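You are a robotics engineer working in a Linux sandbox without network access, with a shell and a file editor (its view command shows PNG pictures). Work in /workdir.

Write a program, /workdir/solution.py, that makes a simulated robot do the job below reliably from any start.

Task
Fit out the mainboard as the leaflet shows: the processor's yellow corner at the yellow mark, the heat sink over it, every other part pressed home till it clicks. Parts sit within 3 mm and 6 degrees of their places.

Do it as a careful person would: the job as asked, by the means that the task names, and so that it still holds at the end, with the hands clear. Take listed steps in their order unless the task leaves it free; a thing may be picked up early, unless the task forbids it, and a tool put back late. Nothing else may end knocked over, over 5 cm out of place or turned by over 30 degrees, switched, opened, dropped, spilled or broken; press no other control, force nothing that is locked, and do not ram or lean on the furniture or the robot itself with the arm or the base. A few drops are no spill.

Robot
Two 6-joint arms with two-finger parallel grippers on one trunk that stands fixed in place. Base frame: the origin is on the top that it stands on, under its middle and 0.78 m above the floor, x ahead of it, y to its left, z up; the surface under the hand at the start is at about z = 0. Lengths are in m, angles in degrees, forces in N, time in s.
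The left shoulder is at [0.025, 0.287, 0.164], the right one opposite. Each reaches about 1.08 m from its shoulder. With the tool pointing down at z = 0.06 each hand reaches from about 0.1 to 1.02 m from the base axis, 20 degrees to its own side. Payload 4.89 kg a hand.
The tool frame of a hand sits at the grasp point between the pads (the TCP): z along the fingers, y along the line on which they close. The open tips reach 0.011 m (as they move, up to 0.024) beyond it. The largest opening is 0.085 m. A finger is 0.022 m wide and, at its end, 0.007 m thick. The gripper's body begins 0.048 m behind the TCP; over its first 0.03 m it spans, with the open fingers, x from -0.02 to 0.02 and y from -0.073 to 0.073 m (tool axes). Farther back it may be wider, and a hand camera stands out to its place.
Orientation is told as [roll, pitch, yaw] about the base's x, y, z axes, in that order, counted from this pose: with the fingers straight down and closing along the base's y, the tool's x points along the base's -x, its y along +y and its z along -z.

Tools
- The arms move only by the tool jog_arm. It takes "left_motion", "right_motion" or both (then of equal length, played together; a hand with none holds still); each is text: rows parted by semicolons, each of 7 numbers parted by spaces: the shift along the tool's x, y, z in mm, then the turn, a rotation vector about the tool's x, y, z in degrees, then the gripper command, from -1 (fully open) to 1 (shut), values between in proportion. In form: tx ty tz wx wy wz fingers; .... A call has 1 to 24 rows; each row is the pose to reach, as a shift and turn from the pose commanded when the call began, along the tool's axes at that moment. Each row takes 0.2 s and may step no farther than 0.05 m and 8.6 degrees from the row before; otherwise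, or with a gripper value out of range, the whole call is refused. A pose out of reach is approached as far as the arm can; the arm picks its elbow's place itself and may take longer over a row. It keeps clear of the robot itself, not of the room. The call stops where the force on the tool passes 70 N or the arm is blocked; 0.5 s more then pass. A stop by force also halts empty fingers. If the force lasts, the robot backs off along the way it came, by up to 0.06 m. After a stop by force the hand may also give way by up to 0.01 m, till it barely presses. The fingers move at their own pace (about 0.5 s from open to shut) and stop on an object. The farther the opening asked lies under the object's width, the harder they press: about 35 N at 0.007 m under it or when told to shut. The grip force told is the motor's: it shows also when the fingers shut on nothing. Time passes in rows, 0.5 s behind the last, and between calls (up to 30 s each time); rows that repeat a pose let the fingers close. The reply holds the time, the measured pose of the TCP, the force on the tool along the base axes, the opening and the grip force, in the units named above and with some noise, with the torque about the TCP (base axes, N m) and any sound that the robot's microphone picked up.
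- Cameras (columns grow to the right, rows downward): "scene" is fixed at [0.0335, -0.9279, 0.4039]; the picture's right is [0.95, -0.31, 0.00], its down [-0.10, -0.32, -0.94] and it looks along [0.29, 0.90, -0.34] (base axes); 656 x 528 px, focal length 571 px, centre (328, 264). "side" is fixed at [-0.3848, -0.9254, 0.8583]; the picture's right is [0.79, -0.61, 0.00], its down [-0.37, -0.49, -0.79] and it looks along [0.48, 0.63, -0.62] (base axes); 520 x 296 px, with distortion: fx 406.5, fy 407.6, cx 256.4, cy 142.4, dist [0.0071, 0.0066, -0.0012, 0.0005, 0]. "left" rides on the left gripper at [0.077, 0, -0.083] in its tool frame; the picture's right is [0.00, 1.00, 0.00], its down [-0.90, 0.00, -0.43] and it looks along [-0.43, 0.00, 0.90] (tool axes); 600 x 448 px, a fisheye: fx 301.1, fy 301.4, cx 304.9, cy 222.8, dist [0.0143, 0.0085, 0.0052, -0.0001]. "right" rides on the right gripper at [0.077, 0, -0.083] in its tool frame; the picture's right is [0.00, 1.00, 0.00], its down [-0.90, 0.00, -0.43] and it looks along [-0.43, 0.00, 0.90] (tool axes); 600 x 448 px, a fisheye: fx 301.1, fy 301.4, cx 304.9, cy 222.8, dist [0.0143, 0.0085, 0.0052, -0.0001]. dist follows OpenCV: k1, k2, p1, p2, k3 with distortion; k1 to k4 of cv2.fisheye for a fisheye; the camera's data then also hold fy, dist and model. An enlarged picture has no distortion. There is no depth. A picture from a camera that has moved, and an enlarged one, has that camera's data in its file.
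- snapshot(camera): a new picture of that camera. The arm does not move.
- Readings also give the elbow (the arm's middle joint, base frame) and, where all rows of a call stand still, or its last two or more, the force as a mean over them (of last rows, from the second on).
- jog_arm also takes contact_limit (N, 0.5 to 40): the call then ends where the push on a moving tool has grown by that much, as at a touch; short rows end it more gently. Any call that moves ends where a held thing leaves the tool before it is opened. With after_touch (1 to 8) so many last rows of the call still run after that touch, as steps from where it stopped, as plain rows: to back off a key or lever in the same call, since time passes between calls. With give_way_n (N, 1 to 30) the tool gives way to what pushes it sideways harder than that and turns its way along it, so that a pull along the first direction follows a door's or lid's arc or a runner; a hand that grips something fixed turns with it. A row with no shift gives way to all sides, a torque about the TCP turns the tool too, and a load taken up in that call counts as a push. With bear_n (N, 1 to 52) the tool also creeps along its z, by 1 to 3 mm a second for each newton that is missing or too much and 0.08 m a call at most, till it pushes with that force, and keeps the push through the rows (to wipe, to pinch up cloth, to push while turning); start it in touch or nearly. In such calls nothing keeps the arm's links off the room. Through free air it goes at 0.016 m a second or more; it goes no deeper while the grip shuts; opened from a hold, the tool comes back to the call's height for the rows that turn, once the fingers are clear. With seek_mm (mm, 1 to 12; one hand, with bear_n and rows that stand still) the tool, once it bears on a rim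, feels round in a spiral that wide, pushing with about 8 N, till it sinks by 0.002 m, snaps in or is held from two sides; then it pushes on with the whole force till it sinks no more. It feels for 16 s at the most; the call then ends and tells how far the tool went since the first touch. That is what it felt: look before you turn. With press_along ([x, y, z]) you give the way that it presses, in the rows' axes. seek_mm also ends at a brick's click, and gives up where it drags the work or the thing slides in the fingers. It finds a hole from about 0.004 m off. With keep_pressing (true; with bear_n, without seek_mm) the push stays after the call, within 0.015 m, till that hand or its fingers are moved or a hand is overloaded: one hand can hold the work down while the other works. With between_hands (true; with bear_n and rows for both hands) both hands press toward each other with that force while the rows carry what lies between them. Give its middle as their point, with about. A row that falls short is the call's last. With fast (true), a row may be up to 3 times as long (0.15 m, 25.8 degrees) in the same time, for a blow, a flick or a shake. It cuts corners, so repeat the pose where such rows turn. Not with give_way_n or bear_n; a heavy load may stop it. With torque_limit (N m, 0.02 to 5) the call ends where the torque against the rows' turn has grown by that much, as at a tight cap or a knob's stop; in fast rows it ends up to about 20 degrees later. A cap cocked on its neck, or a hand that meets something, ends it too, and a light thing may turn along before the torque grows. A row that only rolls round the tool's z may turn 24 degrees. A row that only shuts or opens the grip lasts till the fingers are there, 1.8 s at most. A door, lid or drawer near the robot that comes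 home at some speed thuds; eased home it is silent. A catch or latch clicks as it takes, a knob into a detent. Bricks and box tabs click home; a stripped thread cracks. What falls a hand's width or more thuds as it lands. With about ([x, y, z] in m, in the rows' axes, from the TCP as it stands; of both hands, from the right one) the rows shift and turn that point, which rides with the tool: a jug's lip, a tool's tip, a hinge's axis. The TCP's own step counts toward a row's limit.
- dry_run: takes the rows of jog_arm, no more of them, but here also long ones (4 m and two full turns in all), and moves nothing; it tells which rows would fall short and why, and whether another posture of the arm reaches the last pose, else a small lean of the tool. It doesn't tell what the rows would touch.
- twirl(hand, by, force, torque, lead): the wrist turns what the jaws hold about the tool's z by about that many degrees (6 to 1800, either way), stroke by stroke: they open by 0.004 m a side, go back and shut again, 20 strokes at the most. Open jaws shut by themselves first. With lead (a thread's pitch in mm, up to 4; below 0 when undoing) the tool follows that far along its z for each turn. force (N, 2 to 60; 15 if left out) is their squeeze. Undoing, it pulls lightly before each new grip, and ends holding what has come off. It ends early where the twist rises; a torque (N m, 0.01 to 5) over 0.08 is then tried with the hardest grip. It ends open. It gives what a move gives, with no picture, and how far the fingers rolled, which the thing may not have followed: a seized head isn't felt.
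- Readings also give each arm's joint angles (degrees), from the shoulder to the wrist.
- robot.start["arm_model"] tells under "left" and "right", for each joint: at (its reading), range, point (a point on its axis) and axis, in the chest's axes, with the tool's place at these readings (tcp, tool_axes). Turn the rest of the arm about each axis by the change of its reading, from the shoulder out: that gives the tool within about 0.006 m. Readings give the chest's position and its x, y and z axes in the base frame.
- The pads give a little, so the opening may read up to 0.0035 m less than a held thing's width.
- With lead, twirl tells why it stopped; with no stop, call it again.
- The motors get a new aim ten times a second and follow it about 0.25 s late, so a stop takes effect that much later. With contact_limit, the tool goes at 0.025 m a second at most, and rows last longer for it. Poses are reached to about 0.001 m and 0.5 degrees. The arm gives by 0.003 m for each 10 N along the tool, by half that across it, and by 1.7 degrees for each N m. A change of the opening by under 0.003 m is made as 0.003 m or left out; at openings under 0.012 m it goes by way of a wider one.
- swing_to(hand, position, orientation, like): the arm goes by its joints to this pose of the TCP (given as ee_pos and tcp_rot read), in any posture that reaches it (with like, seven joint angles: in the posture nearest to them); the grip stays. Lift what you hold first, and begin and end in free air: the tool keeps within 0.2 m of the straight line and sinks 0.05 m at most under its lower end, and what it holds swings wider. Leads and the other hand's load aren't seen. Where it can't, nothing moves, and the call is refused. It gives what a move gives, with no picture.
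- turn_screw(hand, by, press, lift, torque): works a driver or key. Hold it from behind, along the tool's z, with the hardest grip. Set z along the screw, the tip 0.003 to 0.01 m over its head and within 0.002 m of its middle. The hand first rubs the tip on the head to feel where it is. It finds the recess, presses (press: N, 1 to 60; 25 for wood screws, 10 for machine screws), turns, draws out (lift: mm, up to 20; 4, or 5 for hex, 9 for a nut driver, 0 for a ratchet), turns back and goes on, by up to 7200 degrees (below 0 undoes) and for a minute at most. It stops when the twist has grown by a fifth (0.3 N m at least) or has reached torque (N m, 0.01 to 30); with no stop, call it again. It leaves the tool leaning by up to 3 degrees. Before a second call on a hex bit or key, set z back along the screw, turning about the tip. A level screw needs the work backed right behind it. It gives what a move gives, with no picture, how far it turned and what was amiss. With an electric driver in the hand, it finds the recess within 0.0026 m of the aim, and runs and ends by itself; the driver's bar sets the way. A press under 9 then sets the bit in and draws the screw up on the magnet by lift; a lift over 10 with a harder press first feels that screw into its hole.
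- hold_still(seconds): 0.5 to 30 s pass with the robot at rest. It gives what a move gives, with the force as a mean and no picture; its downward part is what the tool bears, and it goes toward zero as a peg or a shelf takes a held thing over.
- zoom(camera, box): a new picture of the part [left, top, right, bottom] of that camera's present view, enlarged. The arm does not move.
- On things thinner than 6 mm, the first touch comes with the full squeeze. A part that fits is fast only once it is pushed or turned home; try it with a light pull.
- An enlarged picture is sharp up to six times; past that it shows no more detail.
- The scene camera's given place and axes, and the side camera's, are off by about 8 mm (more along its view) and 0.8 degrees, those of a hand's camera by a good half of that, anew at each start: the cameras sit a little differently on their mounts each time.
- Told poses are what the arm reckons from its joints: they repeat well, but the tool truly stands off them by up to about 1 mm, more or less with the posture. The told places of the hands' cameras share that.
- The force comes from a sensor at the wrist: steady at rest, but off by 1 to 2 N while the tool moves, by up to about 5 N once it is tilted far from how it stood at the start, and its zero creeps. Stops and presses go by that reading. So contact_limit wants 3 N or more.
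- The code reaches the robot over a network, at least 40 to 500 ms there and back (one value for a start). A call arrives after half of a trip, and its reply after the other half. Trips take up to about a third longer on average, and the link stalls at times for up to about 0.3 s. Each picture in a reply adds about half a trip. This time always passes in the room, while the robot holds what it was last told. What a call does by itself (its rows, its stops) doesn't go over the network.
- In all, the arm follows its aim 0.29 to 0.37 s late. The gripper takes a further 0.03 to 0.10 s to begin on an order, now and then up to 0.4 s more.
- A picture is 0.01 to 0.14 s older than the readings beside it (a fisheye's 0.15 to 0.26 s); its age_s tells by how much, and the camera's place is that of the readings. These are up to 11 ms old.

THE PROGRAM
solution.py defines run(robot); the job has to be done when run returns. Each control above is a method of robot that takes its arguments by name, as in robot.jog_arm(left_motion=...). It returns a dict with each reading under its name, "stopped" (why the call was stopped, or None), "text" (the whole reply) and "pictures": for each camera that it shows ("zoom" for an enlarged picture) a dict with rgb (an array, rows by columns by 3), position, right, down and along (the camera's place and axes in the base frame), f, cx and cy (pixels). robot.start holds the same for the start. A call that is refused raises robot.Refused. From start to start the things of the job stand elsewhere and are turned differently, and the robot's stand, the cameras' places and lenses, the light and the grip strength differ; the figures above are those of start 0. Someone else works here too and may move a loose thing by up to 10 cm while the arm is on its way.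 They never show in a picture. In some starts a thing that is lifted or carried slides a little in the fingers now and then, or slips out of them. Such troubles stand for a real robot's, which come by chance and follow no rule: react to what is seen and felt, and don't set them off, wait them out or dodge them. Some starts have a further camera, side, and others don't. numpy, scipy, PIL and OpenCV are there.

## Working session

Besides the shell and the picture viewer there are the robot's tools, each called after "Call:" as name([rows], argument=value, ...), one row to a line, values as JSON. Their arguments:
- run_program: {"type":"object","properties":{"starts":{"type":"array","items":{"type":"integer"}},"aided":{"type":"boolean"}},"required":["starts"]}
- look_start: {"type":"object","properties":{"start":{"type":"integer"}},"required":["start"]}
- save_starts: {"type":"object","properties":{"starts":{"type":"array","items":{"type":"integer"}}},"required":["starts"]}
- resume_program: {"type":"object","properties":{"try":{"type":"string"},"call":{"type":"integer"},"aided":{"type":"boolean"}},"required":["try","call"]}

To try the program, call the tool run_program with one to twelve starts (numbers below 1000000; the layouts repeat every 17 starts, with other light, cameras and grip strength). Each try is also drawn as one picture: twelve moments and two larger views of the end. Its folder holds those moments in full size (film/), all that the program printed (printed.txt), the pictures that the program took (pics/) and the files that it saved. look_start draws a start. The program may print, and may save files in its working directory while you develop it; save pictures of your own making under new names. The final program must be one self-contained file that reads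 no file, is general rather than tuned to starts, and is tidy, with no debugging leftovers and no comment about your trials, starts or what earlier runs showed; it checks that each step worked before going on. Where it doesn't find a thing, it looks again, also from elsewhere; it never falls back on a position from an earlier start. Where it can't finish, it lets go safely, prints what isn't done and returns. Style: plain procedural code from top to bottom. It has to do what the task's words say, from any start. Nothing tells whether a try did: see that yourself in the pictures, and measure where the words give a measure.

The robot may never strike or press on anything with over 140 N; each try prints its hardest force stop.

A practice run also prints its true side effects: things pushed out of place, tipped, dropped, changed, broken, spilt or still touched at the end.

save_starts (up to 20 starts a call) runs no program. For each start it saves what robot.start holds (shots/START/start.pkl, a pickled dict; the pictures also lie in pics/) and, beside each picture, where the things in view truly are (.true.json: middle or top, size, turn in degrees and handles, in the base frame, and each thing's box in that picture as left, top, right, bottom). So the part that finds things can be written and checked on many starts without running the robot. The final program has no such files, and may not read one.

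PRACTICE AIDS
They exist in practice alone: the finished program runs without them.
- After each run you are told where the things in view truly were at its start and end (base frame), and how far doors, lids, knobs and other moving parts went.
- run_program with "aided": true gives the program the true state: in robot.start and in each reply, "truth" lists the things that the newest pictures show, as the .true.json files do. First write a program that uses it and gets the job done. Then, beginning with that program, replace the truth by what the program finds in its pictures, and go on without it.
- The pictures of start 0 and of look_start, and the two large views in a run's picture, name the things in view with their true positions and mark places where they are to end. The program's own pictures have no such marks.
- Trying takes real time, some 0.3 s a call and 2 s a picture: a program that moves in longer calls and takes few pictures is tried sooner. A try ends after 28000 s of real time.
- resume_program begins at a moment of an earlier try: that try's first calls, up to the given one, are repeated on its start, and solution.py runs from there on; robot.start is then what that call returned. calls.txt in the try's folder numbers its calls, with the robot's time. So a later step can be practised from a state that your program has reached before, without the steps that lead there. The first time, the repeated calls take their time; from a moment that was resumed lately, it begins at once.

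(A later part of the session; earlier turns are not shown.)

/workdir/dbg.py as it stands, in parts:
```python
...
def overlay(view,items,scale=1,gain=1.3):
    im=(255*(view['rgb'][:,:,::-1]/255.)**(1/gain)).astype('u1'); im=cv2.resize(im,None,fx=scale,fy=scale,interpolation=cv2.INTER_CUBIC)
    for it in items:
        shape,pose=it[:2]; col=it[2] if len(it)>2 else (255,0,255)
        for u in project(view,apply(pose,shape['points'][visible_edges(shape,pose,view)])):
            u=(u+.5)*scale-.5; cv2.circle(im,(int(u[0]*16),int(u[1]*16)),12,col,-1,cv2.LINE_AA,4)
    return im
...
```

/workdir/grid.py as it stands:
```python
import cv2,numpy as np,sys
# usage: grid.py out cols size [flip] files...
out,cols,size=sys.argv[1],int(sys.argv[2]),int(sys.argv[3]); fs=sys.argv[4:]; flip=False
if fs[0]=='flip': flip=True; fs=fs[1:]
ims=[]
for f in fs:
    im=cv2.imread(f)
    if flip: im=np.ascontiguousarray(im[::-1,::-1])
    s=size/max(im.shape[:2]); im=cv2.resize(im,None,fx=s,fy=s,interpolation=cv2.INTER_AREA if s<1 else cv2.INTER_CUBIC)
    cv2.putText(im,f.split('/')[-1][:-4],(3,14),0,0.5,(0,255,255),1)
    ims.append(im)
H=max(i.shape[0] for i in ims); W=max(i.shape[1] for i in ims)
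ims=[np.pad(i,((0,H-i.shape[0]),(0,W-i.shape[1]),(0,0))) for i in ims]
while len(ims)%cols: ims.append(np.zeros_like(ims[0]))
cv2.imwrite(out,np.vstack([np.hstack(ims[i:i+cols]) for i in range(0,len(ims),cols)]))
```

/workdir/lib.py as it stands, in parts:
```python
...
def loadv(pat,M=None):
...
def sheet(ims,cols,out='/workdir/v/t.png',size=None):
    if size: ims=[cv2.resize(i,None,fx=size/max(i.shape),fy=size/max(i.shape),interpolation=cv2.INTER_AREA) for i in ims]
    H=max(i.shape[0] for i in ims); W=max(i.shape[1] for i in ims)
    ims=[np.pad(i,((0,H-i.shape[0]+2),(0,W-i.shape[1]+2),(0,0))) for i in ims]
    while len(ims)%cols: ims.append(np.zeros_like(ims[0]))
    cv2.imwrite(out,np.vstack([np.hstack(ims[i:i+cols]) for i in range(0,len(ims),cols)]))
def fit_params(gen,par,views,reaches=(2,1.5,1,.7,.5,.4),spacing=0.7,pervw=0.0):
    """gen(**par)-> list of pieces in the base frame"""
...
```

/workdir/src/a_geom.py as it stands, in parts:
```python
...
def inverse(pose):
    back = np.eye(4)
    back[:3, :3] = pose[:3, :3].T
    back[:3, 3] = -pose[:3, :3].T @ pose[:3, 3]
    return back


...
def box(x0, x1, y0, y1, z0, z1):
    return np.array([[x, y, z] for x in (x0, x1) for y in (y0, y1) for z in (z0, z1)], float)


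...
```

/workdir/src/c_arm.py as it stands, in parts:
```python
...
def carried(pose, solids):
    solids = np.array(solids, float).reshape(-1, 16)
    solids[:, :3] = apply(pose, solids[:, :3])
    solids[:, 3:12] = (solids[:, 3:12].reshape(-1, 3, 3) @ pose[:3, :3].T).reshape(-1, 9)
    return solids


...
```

View /workdir/v/t.png

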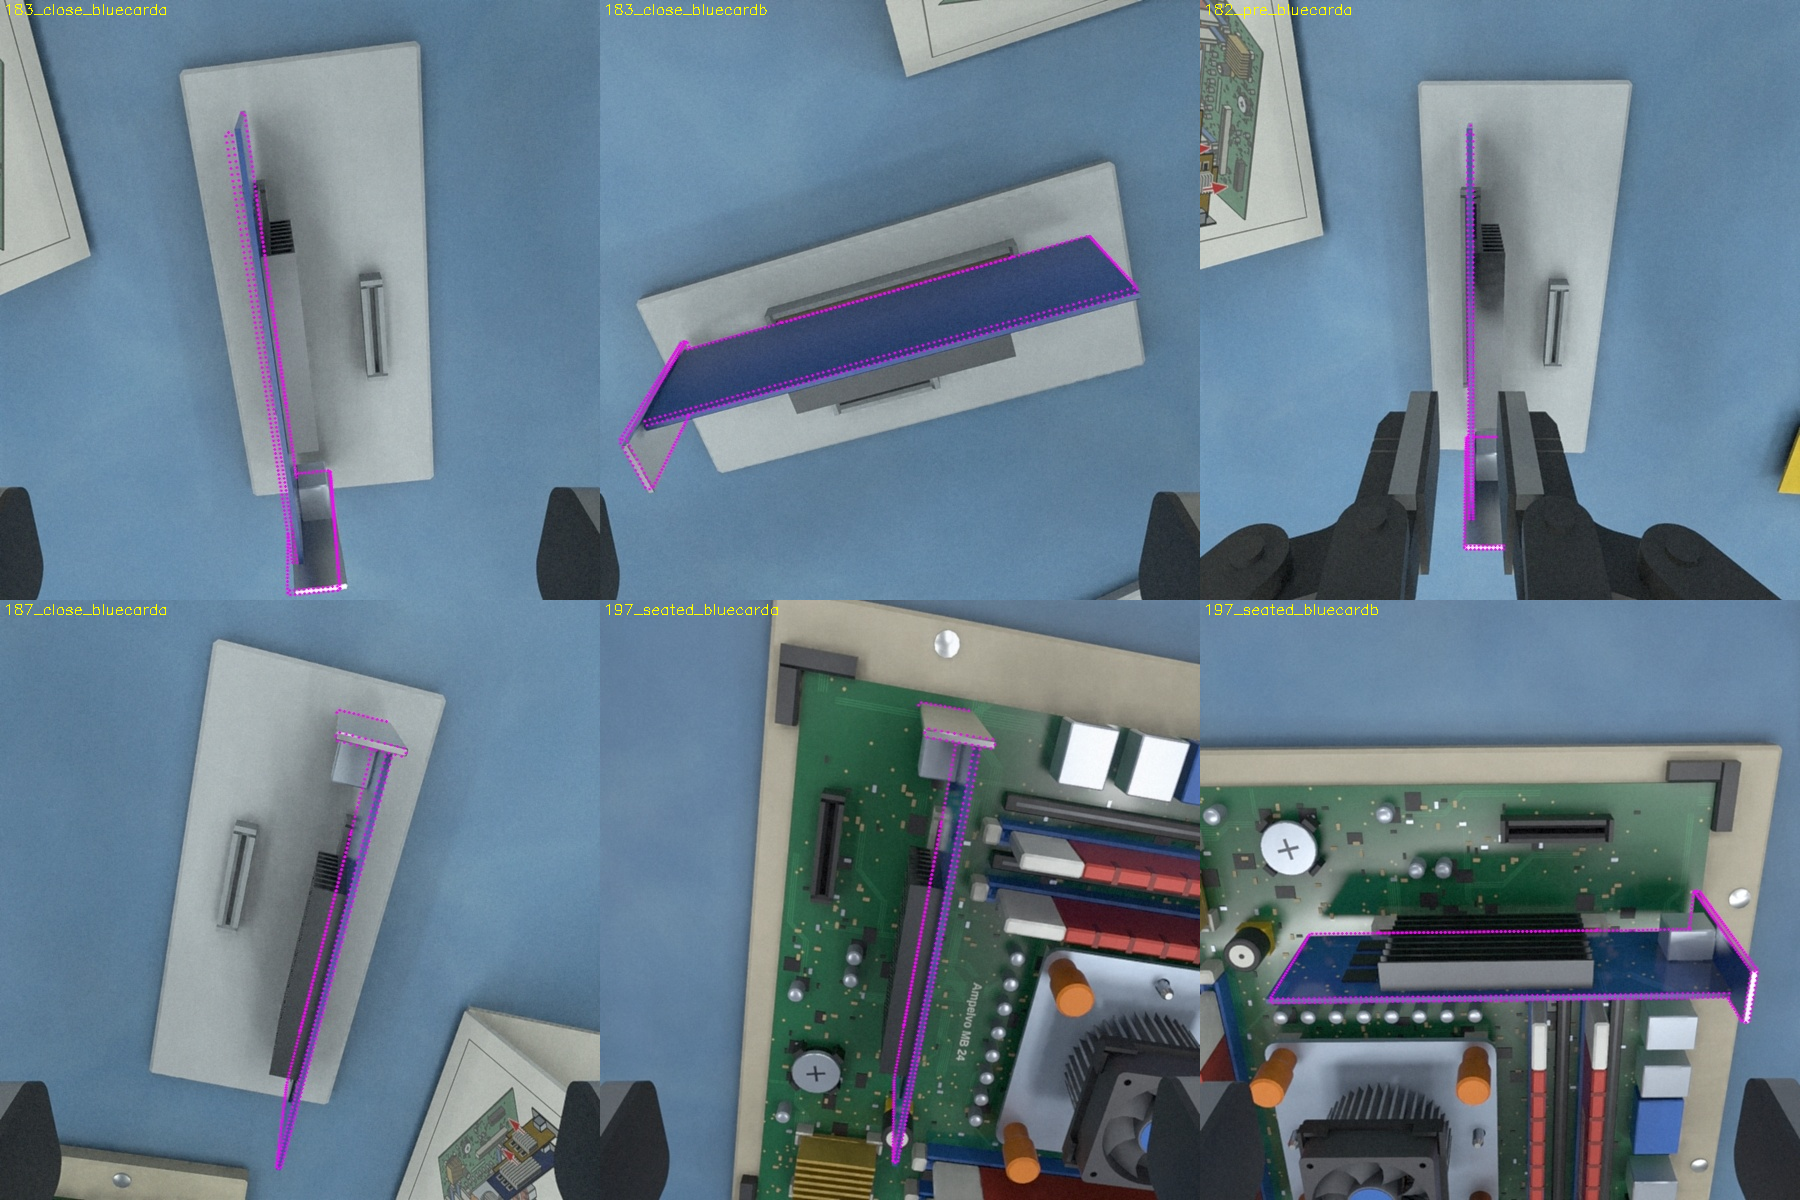

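```bash
cd /workdir; d=runs/018_start0; ls $d/*yellow*.jpg | tail -22 | xargs -n1 basename | tr '\n' ' '; f=$(ls $d/*close_yellowcard[ab].jpg | tail -4); python3 grid.py v/t.png 3 600 $f $d/*seated_yellowcard?.jpg
```

```text
216_close_yellowcardb.jpg 217_pre_yellowcarda.jpg 218_hand_yellowcarda.jpg 220_close_yellowcarda.jpg 220_close_yellowcardb.jpg 221_pre_yellowcarda.jpg 222_hand_yellowcarda.jpg 224_close_yellowcarda.jpg 224_close_yellowcardb.jpg 225_pre_yellowcarda.jpg 226_close_yellowcarda.jpg 226_close_yellowcardb.jpg 227_pre_yellowcarda.jpg 228_close_yellowcarda.jpg 228_close_yellowcardb.jpg 229_pre_yellowcarda.jpg 230_close_yellowcarda.jpg 230_close_yellowcardb.jpg 231_pre_yellowcarda.jpg 232_hand_yellowcarda.jpg 234_seated_yellowcarda.jpg 234_seated_yellowcardb.jpg 
```

View /workdir/v/t.png

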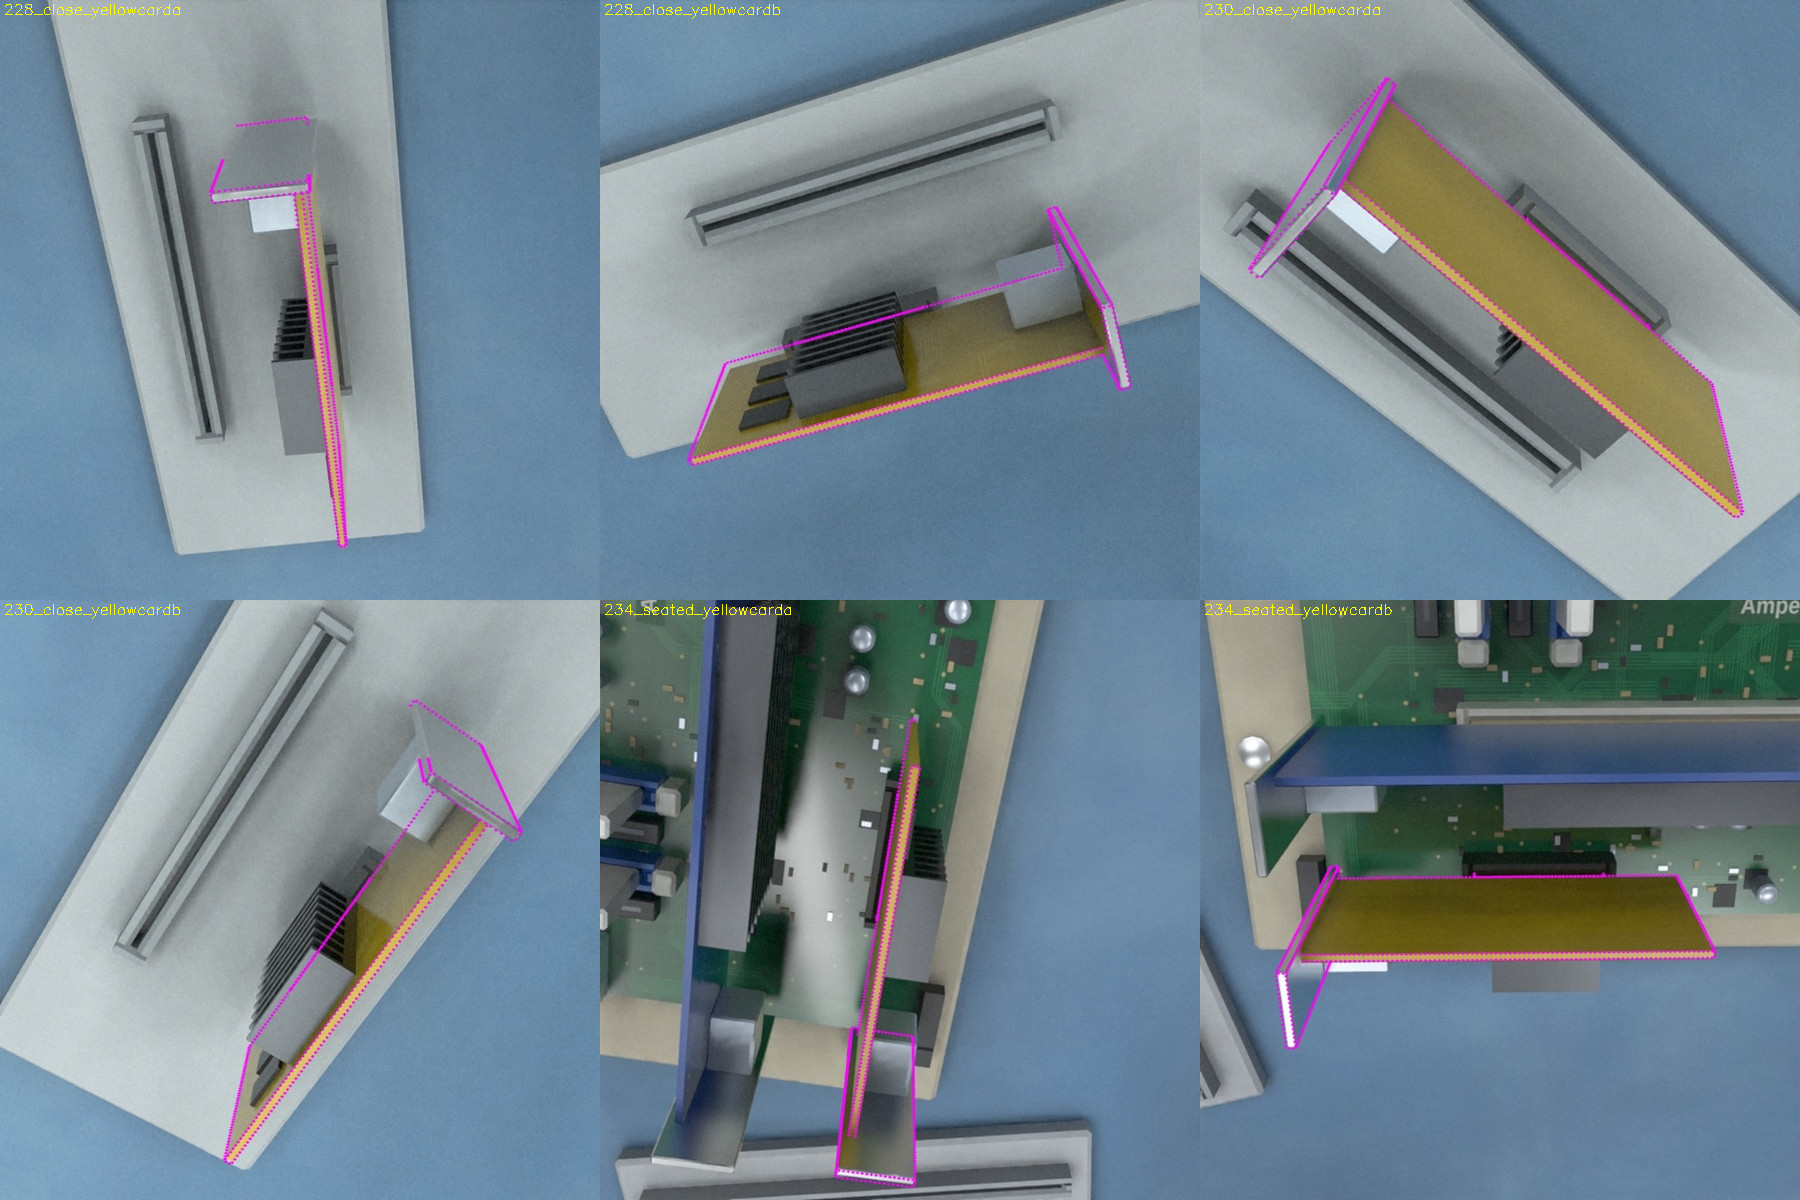

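```bash
cd /workdir; cat > q5.py <<'EOF'
exec(open('lib.py').read())
d='runs/018_start0/'
def inframe(pats):
    out=[]
    for p in pats:
        for v in loadv(d+p):
            T=v.get('fitted',v['things'][v['name']]['pose']); v['pose']=inverse(T)@v['pose']; v['covers']=carried(inverse(T),v['covers']); out.append(v)
    return out
def gen(rear,front,top,bot,bz0,bz1,bx0,bx1,y0,y1,z0,z1,dp,cy,cz0,cz1,cd):
    return [box(-.8,.8,rear,front,bot,top),box(bx0,bx1,front,front+2,bz0,bz1),box(-dp,-.8,y0,y1,z0,z1),box(-cd,-.8,cy,front,cz0,cz1)]
ims=[]
for pats,par in ((['2[23][08]_close_yellowcard?.pkl','234_seated*.pkl'],dict(rear=-36,front=53,top=54,bot=9,bz0=5,bz1=66,bx0=-15,bx1=2.6,y0=-16,y1=9,z0=14,z1=49,dp=10.5,cy=39,cz0=16,cz1=30,cd=12)),
                 (['18[79]_close_bluecard?.pkl','197_seated*.pkl'],dict(rear=-68,front=78.3,top=58,bot=9,bz0=5,bz1=70,bx0=-15,bx1=2.6,y0=-33,y1=36,z0=14,z1=53,dp=10.5,cy=64,cz0=16,cz1=30,cd=12))):
    vs=inframe(pats); sh=fit_params(gen,par,vs,reaches=(3,2.5,2,1.5,1,.7,.5))
    ims+=[overlay(v,[(sh,np.eye(4))]) for v in (vs[-1],vs[-3],vs[-5])]
sheet(ims,3)
EOF
python3 q5.py
```

```text
{'rear': -35.65, 'front': 52.96, 'top': 53.96, 'bot': 9.09, 'bz0': 5.64, 'bz1': 65.54, 'bx0': -15.01, 'bx1': 2.72, 'y0': -11.91, 'y1': 12.24, 'z0': 19.07, 'z1': 49.45, 'dp': 10.86, 'cy': 37.24, 'cz0': 19.31, 'cz1': 35.94, 'cd': 12.65} score 0.71
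{'rear': -68.55, 'front': 78.35, 'top': 57.95, 'bot': 9.19, 'bz0': 6.65, 'bz1': 70.0, 'bx0': -14.8, 'bx1': 2.46, 'y0': -32.82, 'y1': 34.56, 'z0': 16.05, 'z1': 53.94, 'dp': 10.86, 'cy': 62.51, 'cz0': 20.14, 'cz1': 35.97, 'cd': 12.53} score 0.69
```

View /workdir/v/t.png

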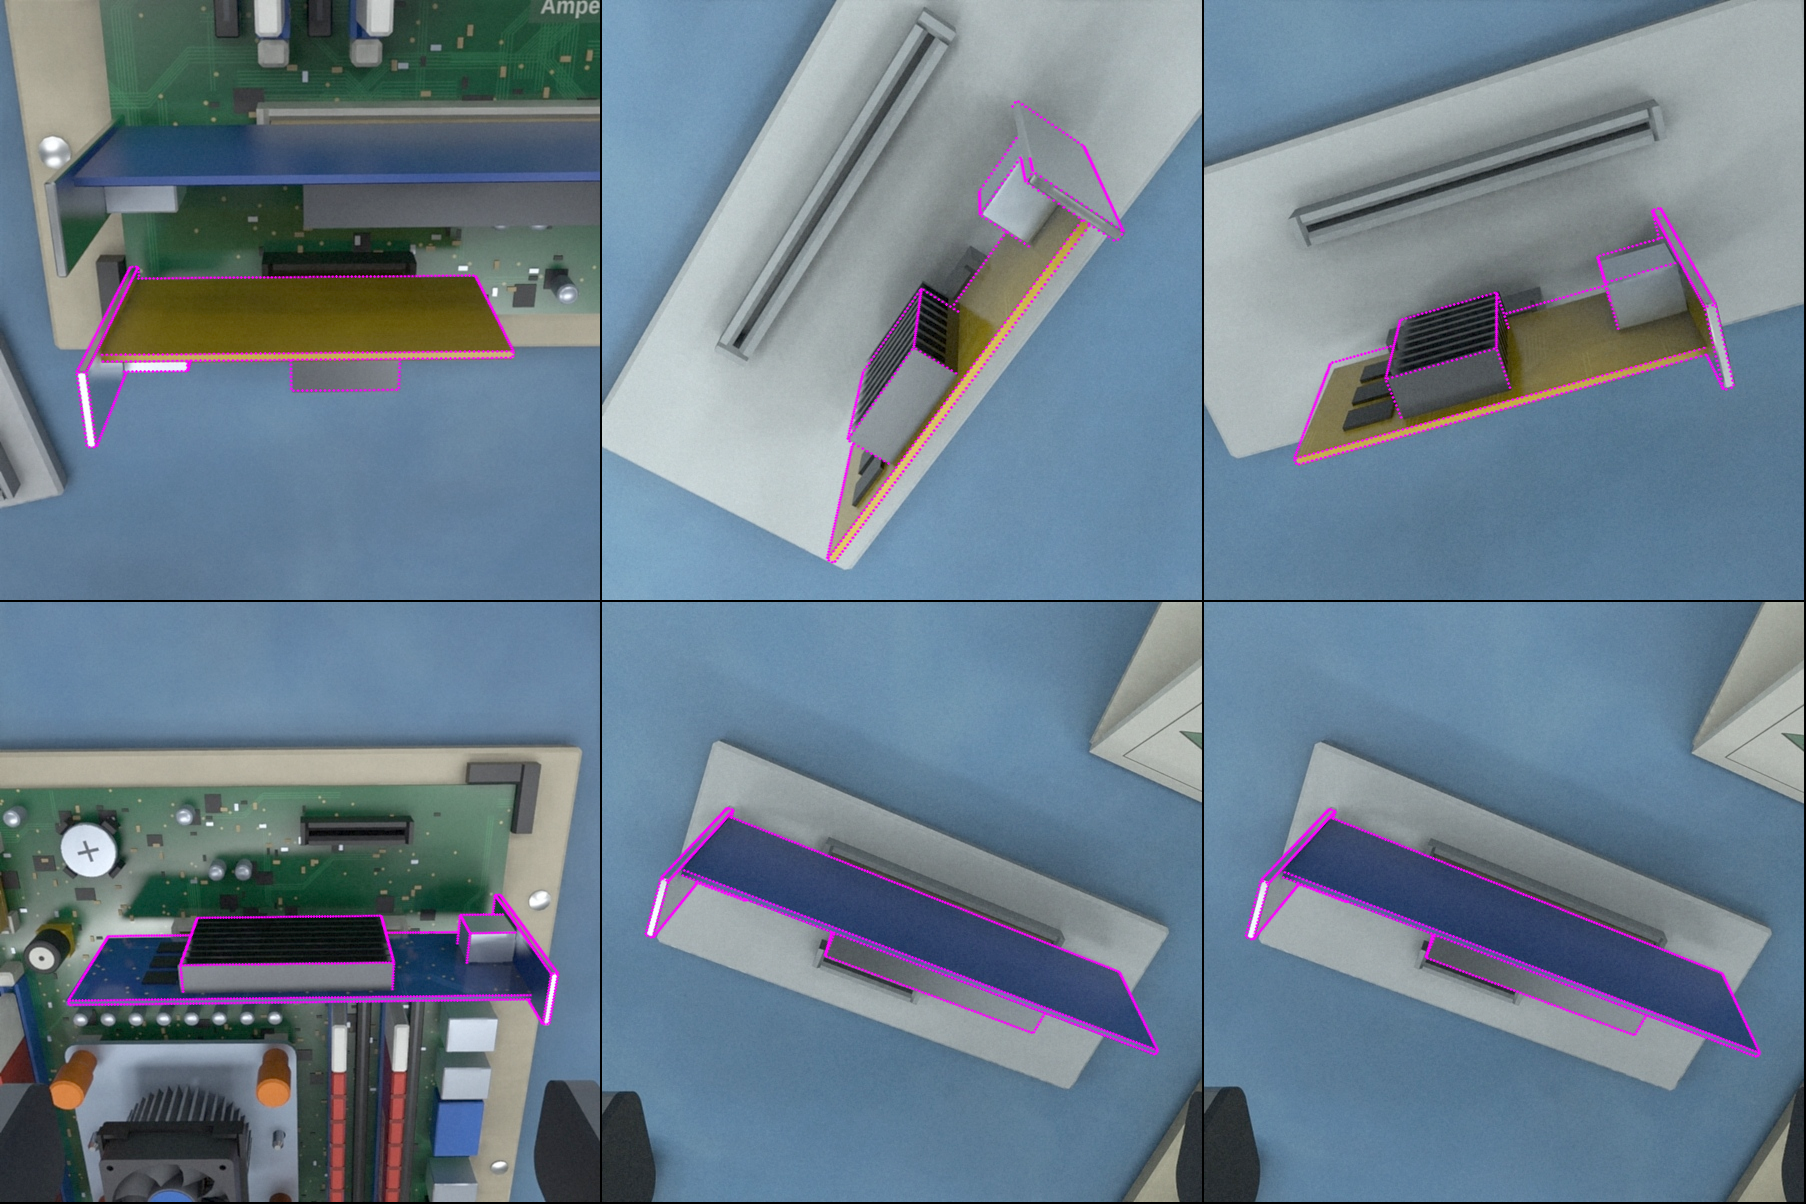

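```bash
cd /workdir; for s in 1 2 8; do echo "## $s"; grep -A400 -m1 "close_bluecard" runs/018_start$s/log.txt | grep -v "down\|lifted\|open\|_pre_\|light\|fell short \[\] .* \[\]" | cut -c1-190 | sed 's/  */ /g' | head -36; done
```

```text
## 1
[1232] 161_close_bluecard 2 [0.97, 0.97, 0.97] at [385.1 416.7 6.9] up [-0.97 -0.23 0.02] x [ 0.03 -0.02 1. ]
[1232] == PLAN blue card right (1, 60, 0) cost 4.90 to holder [ 19. -4. 8. 0. 0. 180.] cpu 166
[1243] disagrees right [ 351. -656. 415.] -> [304. 471. 67.] 28 short: row 23, 24 (row 23: the arm would meet the robot's body; short by 0.018 m and 2.0 degrees; no clear posture reaches t
[1243] note TROUBLE blue card no way there
[1269] 162_close_bluecard 2 [0.96, 0.96, 0.96] at [385.1 416.8 7.2] up [-0.97 -0.23 0.02] x [ 0.03 -0.02 1. ]
[1269] == PLAN blue card right (1, 60, 0) cost 4.90 to holder [ 19. -4. 8. 0. 0. 180.] cpu 175
[1279] disagrees right [ 351. -656. 415.] -> [304. 471. 68.] 28 short: row 23, 24 (row 23: the arm would meet the robot's body; short by 0.016 m and 2.0 degrees; no clear posture reaches t
[1279] note TROUBLE blue card no way there
[1305] 163_close_bluecard 2 [0.97, 0.97, 0.97] at [384.9 416.8 7.2] up [-0.97 -0.23 0.02] x [ 0.03 -0.02 1. ]
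[1305] == PLAN blue card left (1, 100, 0) cost 4.74 to None [670. 364. 15. 0. -90. 0.] cpu 185
[1313] shut [335.1 479.8 29.9] F [0.2 0.3 0. ] w 2.0 
[1319] 165_hand_bluecard moved [ 0.2 -0. -1.8 -0.2 -0.9 -0. ] score 0.48
[1322] touch [600.8 443.5 29.8] F [-0.4 -0.4 0.6] w 2.0 touch [-1.1 0.5 0. 0. -0.4 -0.1]
[1331] 166_close_bluecard 2 [0.92, 0.92, 0.92] at [635.4 369.7 7.3] up [-1. 0. 0.02] x [ 0.02 -0.03 1. ]
[1331] == PLAN blue card left (1, 60, 0) cost 4.90 to holder [ 19. -4. 8. 0. 0. 180.] cpu 187
[1340] shut [590.7 442.4 28.5] F [-0.2 -1.5 -0.3] w 2.0 
[1351] 168_hand_bluecard moved [ 11.5 0.1 -2.6 0.1 -18.5 0.1] score 0.61
[1351] 169_seat_holder moved [ 0.4 -0.8 -0.2 -0. -0. 0. ] score 0.32
[1355] touch [488.3 190.7 95.3] F [-0.5 -2.5 -1. ] w 2.0 [-0.2 0.3 -2.2 -0. 0.1 -0. ]
[1364] 170_close_bluecard 2 [0.88, 0.88, 0.87] at [521.6 268.3 15.6] up [ 0.93 -0.16 -0.33] x [0.34 0.03 0.94]
[1364] == PLAN blue card left (1, 110, 1) cost 4.85 to None [ 431. 450. 15. -101. -42. -101.] cpu 191
[1374] shut [546.2 190.7 30.8] F [ 0.2 -1.1 -0.2] w 2.0 
[1380] 172_hand_bluecard moved [-0. -0. -0.5 0.2 -0.4 0. ] score 0.34
[1384] touch [533.5 440.5 31. ] F [ 0. -1.1 -0.1] w 2.0 touch [ 2.2 -0.3 0. 0.1 -0.3 0.2]
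[1393] 173_close_bluecard 2 [0.99, 0.99, 0.99] at [459.9 471.6 6.7] up [0.71 0.71 0. ] x [-0.02 0.01 1. ]
[1393] == PLAN blue card left (1, 90, 1) cost 4.59 to None [ 356. 450. 15. -101. -42. -101.] cpu 193
[1403] shut [536.1 445.2 28.1] F [ 0. -0.1 0.3] w 2.0 
[1407] 175_hand_bluecard moved [-0. -0.1 0.1 -0.4 0.2 0.1] score 0.58
[1411] touch [461.8 443.1 28.1] F [-0.6 -0.5 0.8] w 2.0 touch [-0.5 0.1 0.4 -0. -0.1 -0.1]
[1419] 176_close_bluecard 2 [0.98, 0.98, 0.98] at [384.5 470.4 6.2] up [ 0.71 0.71 -0.01] x [-0. 0.02 1. ]
[1419] == PLAN blue card left (1, 90, 1) cost 4.65 to None [ 431. 450. 15. -101. -42. -101.] cpu 196
[1429] shut [461.3 444.3 28.4] F [ 0.6 -0.1 0.6] w 2.0 
[1433] 178_hand_bluecard moved [-0.1 -0.1 0.6 -0.4 0.4 0.1] score 0.56
[1437] touch [537.1 443.1 29.4] F [ 0.1 -0.4 4.2] w 2.0 [ 0.1 0.6 0.1 0.2 -0.3 0.1]
[1445] 179_close_bluecard 2 [0.99, 0.99, 0.99] at [460. 470.2 6.8] up [ 0.71 0.71 -0.01] x [-0.01 0.02 1. ]
[1445] == PLAN blue card left (1, 90, 1) cost 4.59 to None [ 356. 450. 15. -101. -42. -101.] cpu 198
## 2
[1308] 158_close_bluecard 2 [0.99, 0.99, 0.99] at [625. 367.7 6.7] up [ 0.88 0.48 -0.01] x [-0. 0.03 1. ]
[1308] note no move blue card
[1321] 159_close_yellowcard 2 [1.04, 1.04, 1.04] at [451.9 276.4 14.6] up [ 0.73 0.69 -0.01] x [-0.04 0.05 1. ]
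[1321] == PLAN yellow card left (1, 70, 0) cost 4.87 to holder [-19. 10. 8. 0. 0. 0.] cpu 177
[1334] shut [510.6 272.8 37.4] F [1.3 0.6 0.5] w 2.1 
[1343] 161_hand_yellowcard moved [-0.4 0. -0.3 -0.1 0.9 -0. ] score 0.68
[1343] 162_seat_holder moved [-0.4 -0.2 0.1 -0. -0. -0. ] score 0.14
[1343] note put failed its place isn't where it was
[1345] 163_hand_yellowcard moved [ 0. 0. -0.2 0.1 -0.1 -0. ] score 0.70
[1345] 164_seat_holder moved [-0.5 0.2 -0.1 0. 0. -0. ] score 0.22
[1345] note put failed its place isn't where it was
[1347] 165_hand_yellowcard moved [ 0. 0. -0.1 0.1 -0.2 -0. ] score 0.71
[1347] 166_seat_holder moved [-0.3 0.4 -0.1 0. 0. -0. ] score 0.29
[1351] touch [424.3 379.7 89.3] F [6.2 3.2 0. ] w 2.1 touch [ 1.9 -0.5 7.8 -0.4 -1.5 0.1]
[1352] press [424. 380.5 88.3] F [6. 4.9 7.2] w 2.4 
[1364] 167_close_holder 2 [0.77, 0.75, 0.75] at [451.4 320.4 8.1] up [ 0. -0. 1.] x [0.94 0.35 0. ]
[1370] 168_close_bluecard 2 [1.0, 1.0, 1.0] at [624.5 367.9 6.9] up [0.87 0.48 0. ] x [-0.02 0.02 1. ]
[1370] == PLAN blue card left (1, 80, 1) cost 4.75 to None [ 531. 450. 15. -101. -42. -101.] cpu 182
[1388] shut [693.9 323.1 29.4] F [0.2 0.3 0.5] w 2.1 
[1393] 170_hand_bluecard moved [ 0.1 -0. -0.8 -0. -0.4 0.1] score 0.59
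[1397] touch [639.6 445.5 29.3] F [-0.2 0.4 1. ] w 2.1 touch [-0.5 0.6 -0.1 0.1 0.1 -0.1]
[1406] 171_close_bluecard 2 [0.97, 0.97, 0.97] at [559.4 470.2 6.8] up [ 0.7 0.71 -0.01] x [-0.01 0.03 1. ]
[1406] == PLAN blue card left (1, 70, 0) cost 4.87 to holder [19. -4. 8. 0. 0. 0.] cpu 188
[1421] shut [640.5 449.2 29.6] F [1.6 1.2 0.4] w 2.1 
[1430] 173_hand_bluecard moved [-0.7 0.2 -1. 0.4 0.5 -0.4] score 0.68
[1430] 174_seat_holder moved [-0.3 0.6 -0.2 0. 0. -0. ] score 0.55
[1434] touch [456.1 403.7 85.3] F [ 6.5 3.2 -0.4] w 2.1 touch [ 0.3 0.1 0.2 -0.1 -0. -0.2]
[1445] 175_close_bluecard 2 [0.79, 0.79, 0.79] at [461.4 326.3 42.9] up [ 0. -0. 1.] x [0.94 0.35 0. ]
[1445] == PLAN blue card left (0, 0, 1) cost 1.24 to board [-95. 47. 13. 0. 0. 0.] cpu 190
[1451] blocked [469.4 322.7 86. ] F [-0.7 0. 1.7] w 16.1 touch 
[1453] note TROUBLE blue card something in the way
[1458] 177_close_bluecard 2 [0.89, 0.89, 0.89] at [461. 326.3 42.9] up [ 0. -0. 1.] x [0.94 0.35 0. ]
[1458] == PLAN blue card left (0, 0, 0) cost 1.24 to board [-95. 47. 13. 0. 0. 0.] cpu 191
[1466] blocked [469.4 322.6 85.6] F [-0.8 0.2 1.8] w 15.0 touch 
[1467] note TROUBLE blue card something in the way
[1472] 179_close_bluecard 2 [0.95, 0.79, 0.79] at [462.3 326.6 43.3] up [-0.04 -0.01 1. ] x [0.94 0.35 0.04]
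## 8
[1577] 163_close_bluecard 2 [0.93, 0.93, 0.93] at [399.6 441.5 6.8] up [-0.89 -0.46 0.01] x [ 0.02 -0.01 1. ]
[1577] == PLAN blue card left (1, 100, 0) cost 4.80 to None [645. 289. 15. 0. -90. 0.] cpu 208
[1589] shut [336.8 491.3 29.6] F [ 0.3 -0.6 -0.2] w 1.9 
[1590] !! jog left stopped in row 4 (left hand): the held thing left the tool; the commanded pose is now the measured one [] [337. 492. 54.] []
[1590] lost [336.9 492.1 54.1] F [ 0.2 -0.5 -0.9] w 0.0 stopped in row 4 (left hand): the held thing left the tool; the commanded pose is now the measured one 
[1590] TEXT: left joints allow a turn about the tool's z of: [160.0, -180.0] | stopped in row 4 (left hand): the held thing left the tool; the commanded pose is now the measured one
[1590] note TROUBLE blue card stopped in row 4 (left hand): the held thing left the tool; the commanded pose is now the measured one
[1596] 165_close_bluecard 2 [0.92, 0.92, 0.91] at [399.4 440.6 7.2] up [-0.89 -0.45 0.01] x [ 0.02 -0.03 1. ]
[1596] == PLAN blue card right (1, 60, 0) cost 4.90 to holder [ 19. -4. 8. 0. 0. 180.] cpu 210
[1607] disagrees right [ 351. -656. 415.] -> [307. 474. 67.] 28 short: row 24 (row 24: the arm would meet the robot's body; short by 0.011 m and 1.0 degrees; no clear posture reaches the l
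[1607] note TROUBLE blue card no way there
[1641] 166_close_bluecard 2 [1.03, 1.03, 1.03] at [399.1 441.1 6.6] up [-0.89 -0.45 0. ] x [ 0.01 -0.02 1. ]
[1641] == PLAN blue card left (1, 110, 0) cost 4.90 to None [645. 289. 15. 0. -90. 0.] cpu 219
[1653] shut [338.8 493.4 29.9] F [ 0.3 0. -0.5] w 1.9 
[1659] 168_hand_bluecard moved [-0.3 -0.1 -0.2 0.1 0.1 -0.3] score 0.47
[1663] touch [579.1 368.5 29.7] F [ 0.5 -0.2 -0.4] w 1.9 touch [-0.6 0.1 0.3 -0.2 0.1 0.2]
[1673] 169_close_bluecard 2 [0.93, 0.93, 0.93] at [609.7 294.4 6.9] up [-1. -0. 0.01] x [ 0.01 -0.03 1. ]
[1673] == PLAN blue card left (1, 60, 0) cost 4.90 to holder [ 19. -4. 8. 0. 0. 180.] cpu 221
[1683] shut [564.1 367.4 27.1] F [ 0. -2.1 2.7] w 1.9 
[1694] 171_hand_bluecard moved [-0.5 -0.3 -0.8 -0.5 0.5 -0.1] score 0.61
[1694] 172_seat_holder moved [-0.3 -1. -0.3 -0. -0. 0.1] score 0.50
[1699] touch [454.3 180.8 88.5] F [-0.5 -2.5 1.6] w 1.9 touch [ 0.1 0.2 0.2 -0.2 0.1 0.1]
[1710] 173_close_bluecard 2 [0.65, 0.63, 0.62] at [474.3 255.9 43.6] up [-0.01 0. 1. ] x [-1. -0.02 -0.01]
[1710] == PLAN blue card left (0, 0, 1) cost 1.24 to board [-95. 47. 13. 0. 0. 0.] cpu 224
[1717] blocked [468.6 262.6 85.6] F [-0.5 -0.5 1. ] w 15.2 touch 
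[1719] note TROUBLE blue card something in the way
[1724] 175_close_bluecard 2 [0.83, 0.82, 0.82] at [474. 255.4 42.9] up [-0. 0. 1.] x [-1. -0.01 -0. ]
[1724] == PLAN blue card left (0, 0, 0) cost 1.24 to board [-95. 47. 13. 0. 0. 0.] cpu 226
[1739] blocked [468.5 261.6 85.6] F [-0.1 -0.9 1.3] w 15.9 touch 
[1741] note TROUBLE blue card something in the way
[1747] 177_close_bluecard 2 [1.0, 1.0, 0.99] at [472.5 255.2 42.9] up [-0. 0. 1.] x [-1. -0.02 -0. ]
[1747] == PLAN blue card right (0, 0, 0) cost 1.24 to board [-95. 47. 13. 0. 0. 0.] cpu 227
[1758] note TROUBLE blue card not where it was
[1773] 179_close_bluecard 2 [0.74, 0.74, 0.74] at [473.3 256.5 42.9] up [-0. 0. 1.] x [-1. -0. -0.]
[1773] == PLAN blue card right (0, 0, 1) cost 1.24 to board [-95. 47. 13. 0. 0. 0.] cpu 230
[1790] shut [467.8 262.9 86.3] F [-0.9 -0.7 6.8] w 3.3 
```

```bash
cd /workdir; grep -h "disagrees\|fell short \[\] .*row" runs/018_start*/log.txt | sed 's/  */ /g; s/row [0-9, ]*(/(/; s/hand out of reach, approached as far as the arm can//' | cut -c1-175 | awk '{k=$3$4$5$8$9; if(!(k in s)){s[k]=1; print}}' | head -30; grep -A100 "^\[1790\] shut" runs/018_start8/log.txt | grep -v "down\|_pre_\|light" | cut -c1-150 | sed 's/  */ /g' | head -12; d=runs/018_start1; python3 grid.py v/t.png 3 600 $d/167_pre*a.jpg $d/168_hand*a.jpg $d/169_seat*a.jpg runs/018_start8/164_pre*a.jpg runs/018_start8/171_hand*a.jpg runs/018_start8/179_close*a.jpg
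```

```text
[877] disagrees left [351. 656. 416.] -> [ 205. -428. 73.] 29 hort: (row 24: the arm would meet the robot's body; short by 0.018 m and 3.0 degrees; no clear posture reaches th
[891] !! jog left fell short [] [ 206. -428. 63.] ["left : (row 2: the arm would meet the robot's body; short by 0.012 m and 0.0 degrees)"]
[892] !! jog left fell short [] [ 207. -428. 89.] ['left : (row 3: the arm would meet the other arm; short by 0.008 m and 0.0 degrees)']
[936] !! jog left fell short [] [ 204. -427. 60.] ["left : (row 1: the arm would meet the robot's body; short by 0.004 m and 0.0 degrees)"]
[938] disagrees left [ 204. -427. 80.] -> [351. 656. 415.] 29 hort: (row 1: the arm would meet the other arm; short by 0.019 m and 4.0 degrees; another posture of the arm reac
[1044] !! jog left fell short [] [ 205. -429. 64.] ["left : (row 2: the arm would meet the robot's body; short by 0.013 m and 0.0 degrees)"]
[1090] disagrees left [ 205. -428. 84.] -> [351. 656. 415.] 27 hort: (row 1: the arm would meet the other arm; short by 0.022 m and 3.0 degrees; anothe
[1612] disagrees left [349. 658. 412.] -> [ 172. -230. 68.] 23 hort: (row 23: the arm would meet the other arm; short by 0.023 m and 2.0 degrees; no clear posture reaches the 
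[2190] disagrees left [351. 657. 415.] -> [-379. 704. 481.] 18 hort: (row 2: the arm would meet the other arm; short by 0.024 m and 3.0 degrees; another posture of the arm rea
[2190] disagrees left [351. 657. 415.] -> [-240. 658. 361.] 15 hort: (row 2: the arm would meet the other arm; short by 0.023 m and 4.0 degrees; another posture of the arm rea
[1243] disagrees right [ 351. -656. 415.] -> [304. 471. 67.] 28 short: (row 23: the arm would meet the robot's body; short by 0.018 m and 2.0 degrees; no clear posture reaches
[432] disagrees left [351. 656. 415.] -> [ 323. -345. 79.] 28 hort: (row 24: the arm would meet the other arm; short by 0.014 m and 1.0 degrees; no clear posture reaches the l
[756] disagrees right [ 351. -656. 415.] -> [-379. -704. 481.] 18 short: (row 3: the arm would meet the other arm; short by 0.035 m and 5.0 degrees; another posture of the arm
[756] disagrees right [ 351. -656. 415.] -> [ 390. -226. 361.] 13 short: (row 13: the arm would meet the other arm; short by 0.011 m and 0.0 degrees; no clear posture reaches 
[756] disagrees right [ 351. -656. 415.] -> [-240. -658. 361.] 15 short: (row 3: the arm would meet the other arm; short by 0.032 m and 5.0 degrees; another posture of the arm
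[1059] disagrees left [180. 222. 139.] -> [351. 656. 415.] 14 hort: (row 7: the arm would meet the robot's body; short by 0.034 m and 5.0 degrees; another posture of the arm r
[1607] disagrees right [ 351. -656. 415.] -> [307. 474. 67.] 28 short: (row 24: the arm would meet the robot's body; short by 0.011 m and 1.0 degrees; no clear posture reaches
[1790] shut [467.8 262.9 86.3] F [-0.9 -0.7 6.8] w 3.3 
[1791] lifted [467.6 262.6 107.6] F [-0.9 -0.5 -3.8] w 3.0 
[1800] !! jog right fell short [] [246. 49. 127.] []
[1800] note put failed fell short
[1802] !! jog right fell short [] [248. 50. 121.] []
[1802] note put failed fell short
[1803] !! jog right stopped in row 1 (right hand): the held thing left the tool; the commanded pose is now the measured one [] [255. 45. 111.] []
[1803] lost [255.2 45.1 110.6] F [-1. -0.7 -0.6] w 0.0 stopped in row 1 (right hand): the held thing left the tool; the commanded pose is now the me
[1803] TEXT: right joints allow a turn about the tool's z of: [210.0, -130.0] | stopped in row 1 (right hand): the held thing left the tool; the co
[1803] note TROUBLE blue card fell short
[1809] 181_close_bluecard 2 [0.78, 0.74, 0.74] at [167.3 55.7 14.4] up [-0.96 0.04 -0.29] x [-0.29 -0.09 0.95]
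[1809] note searching blue card 0
```

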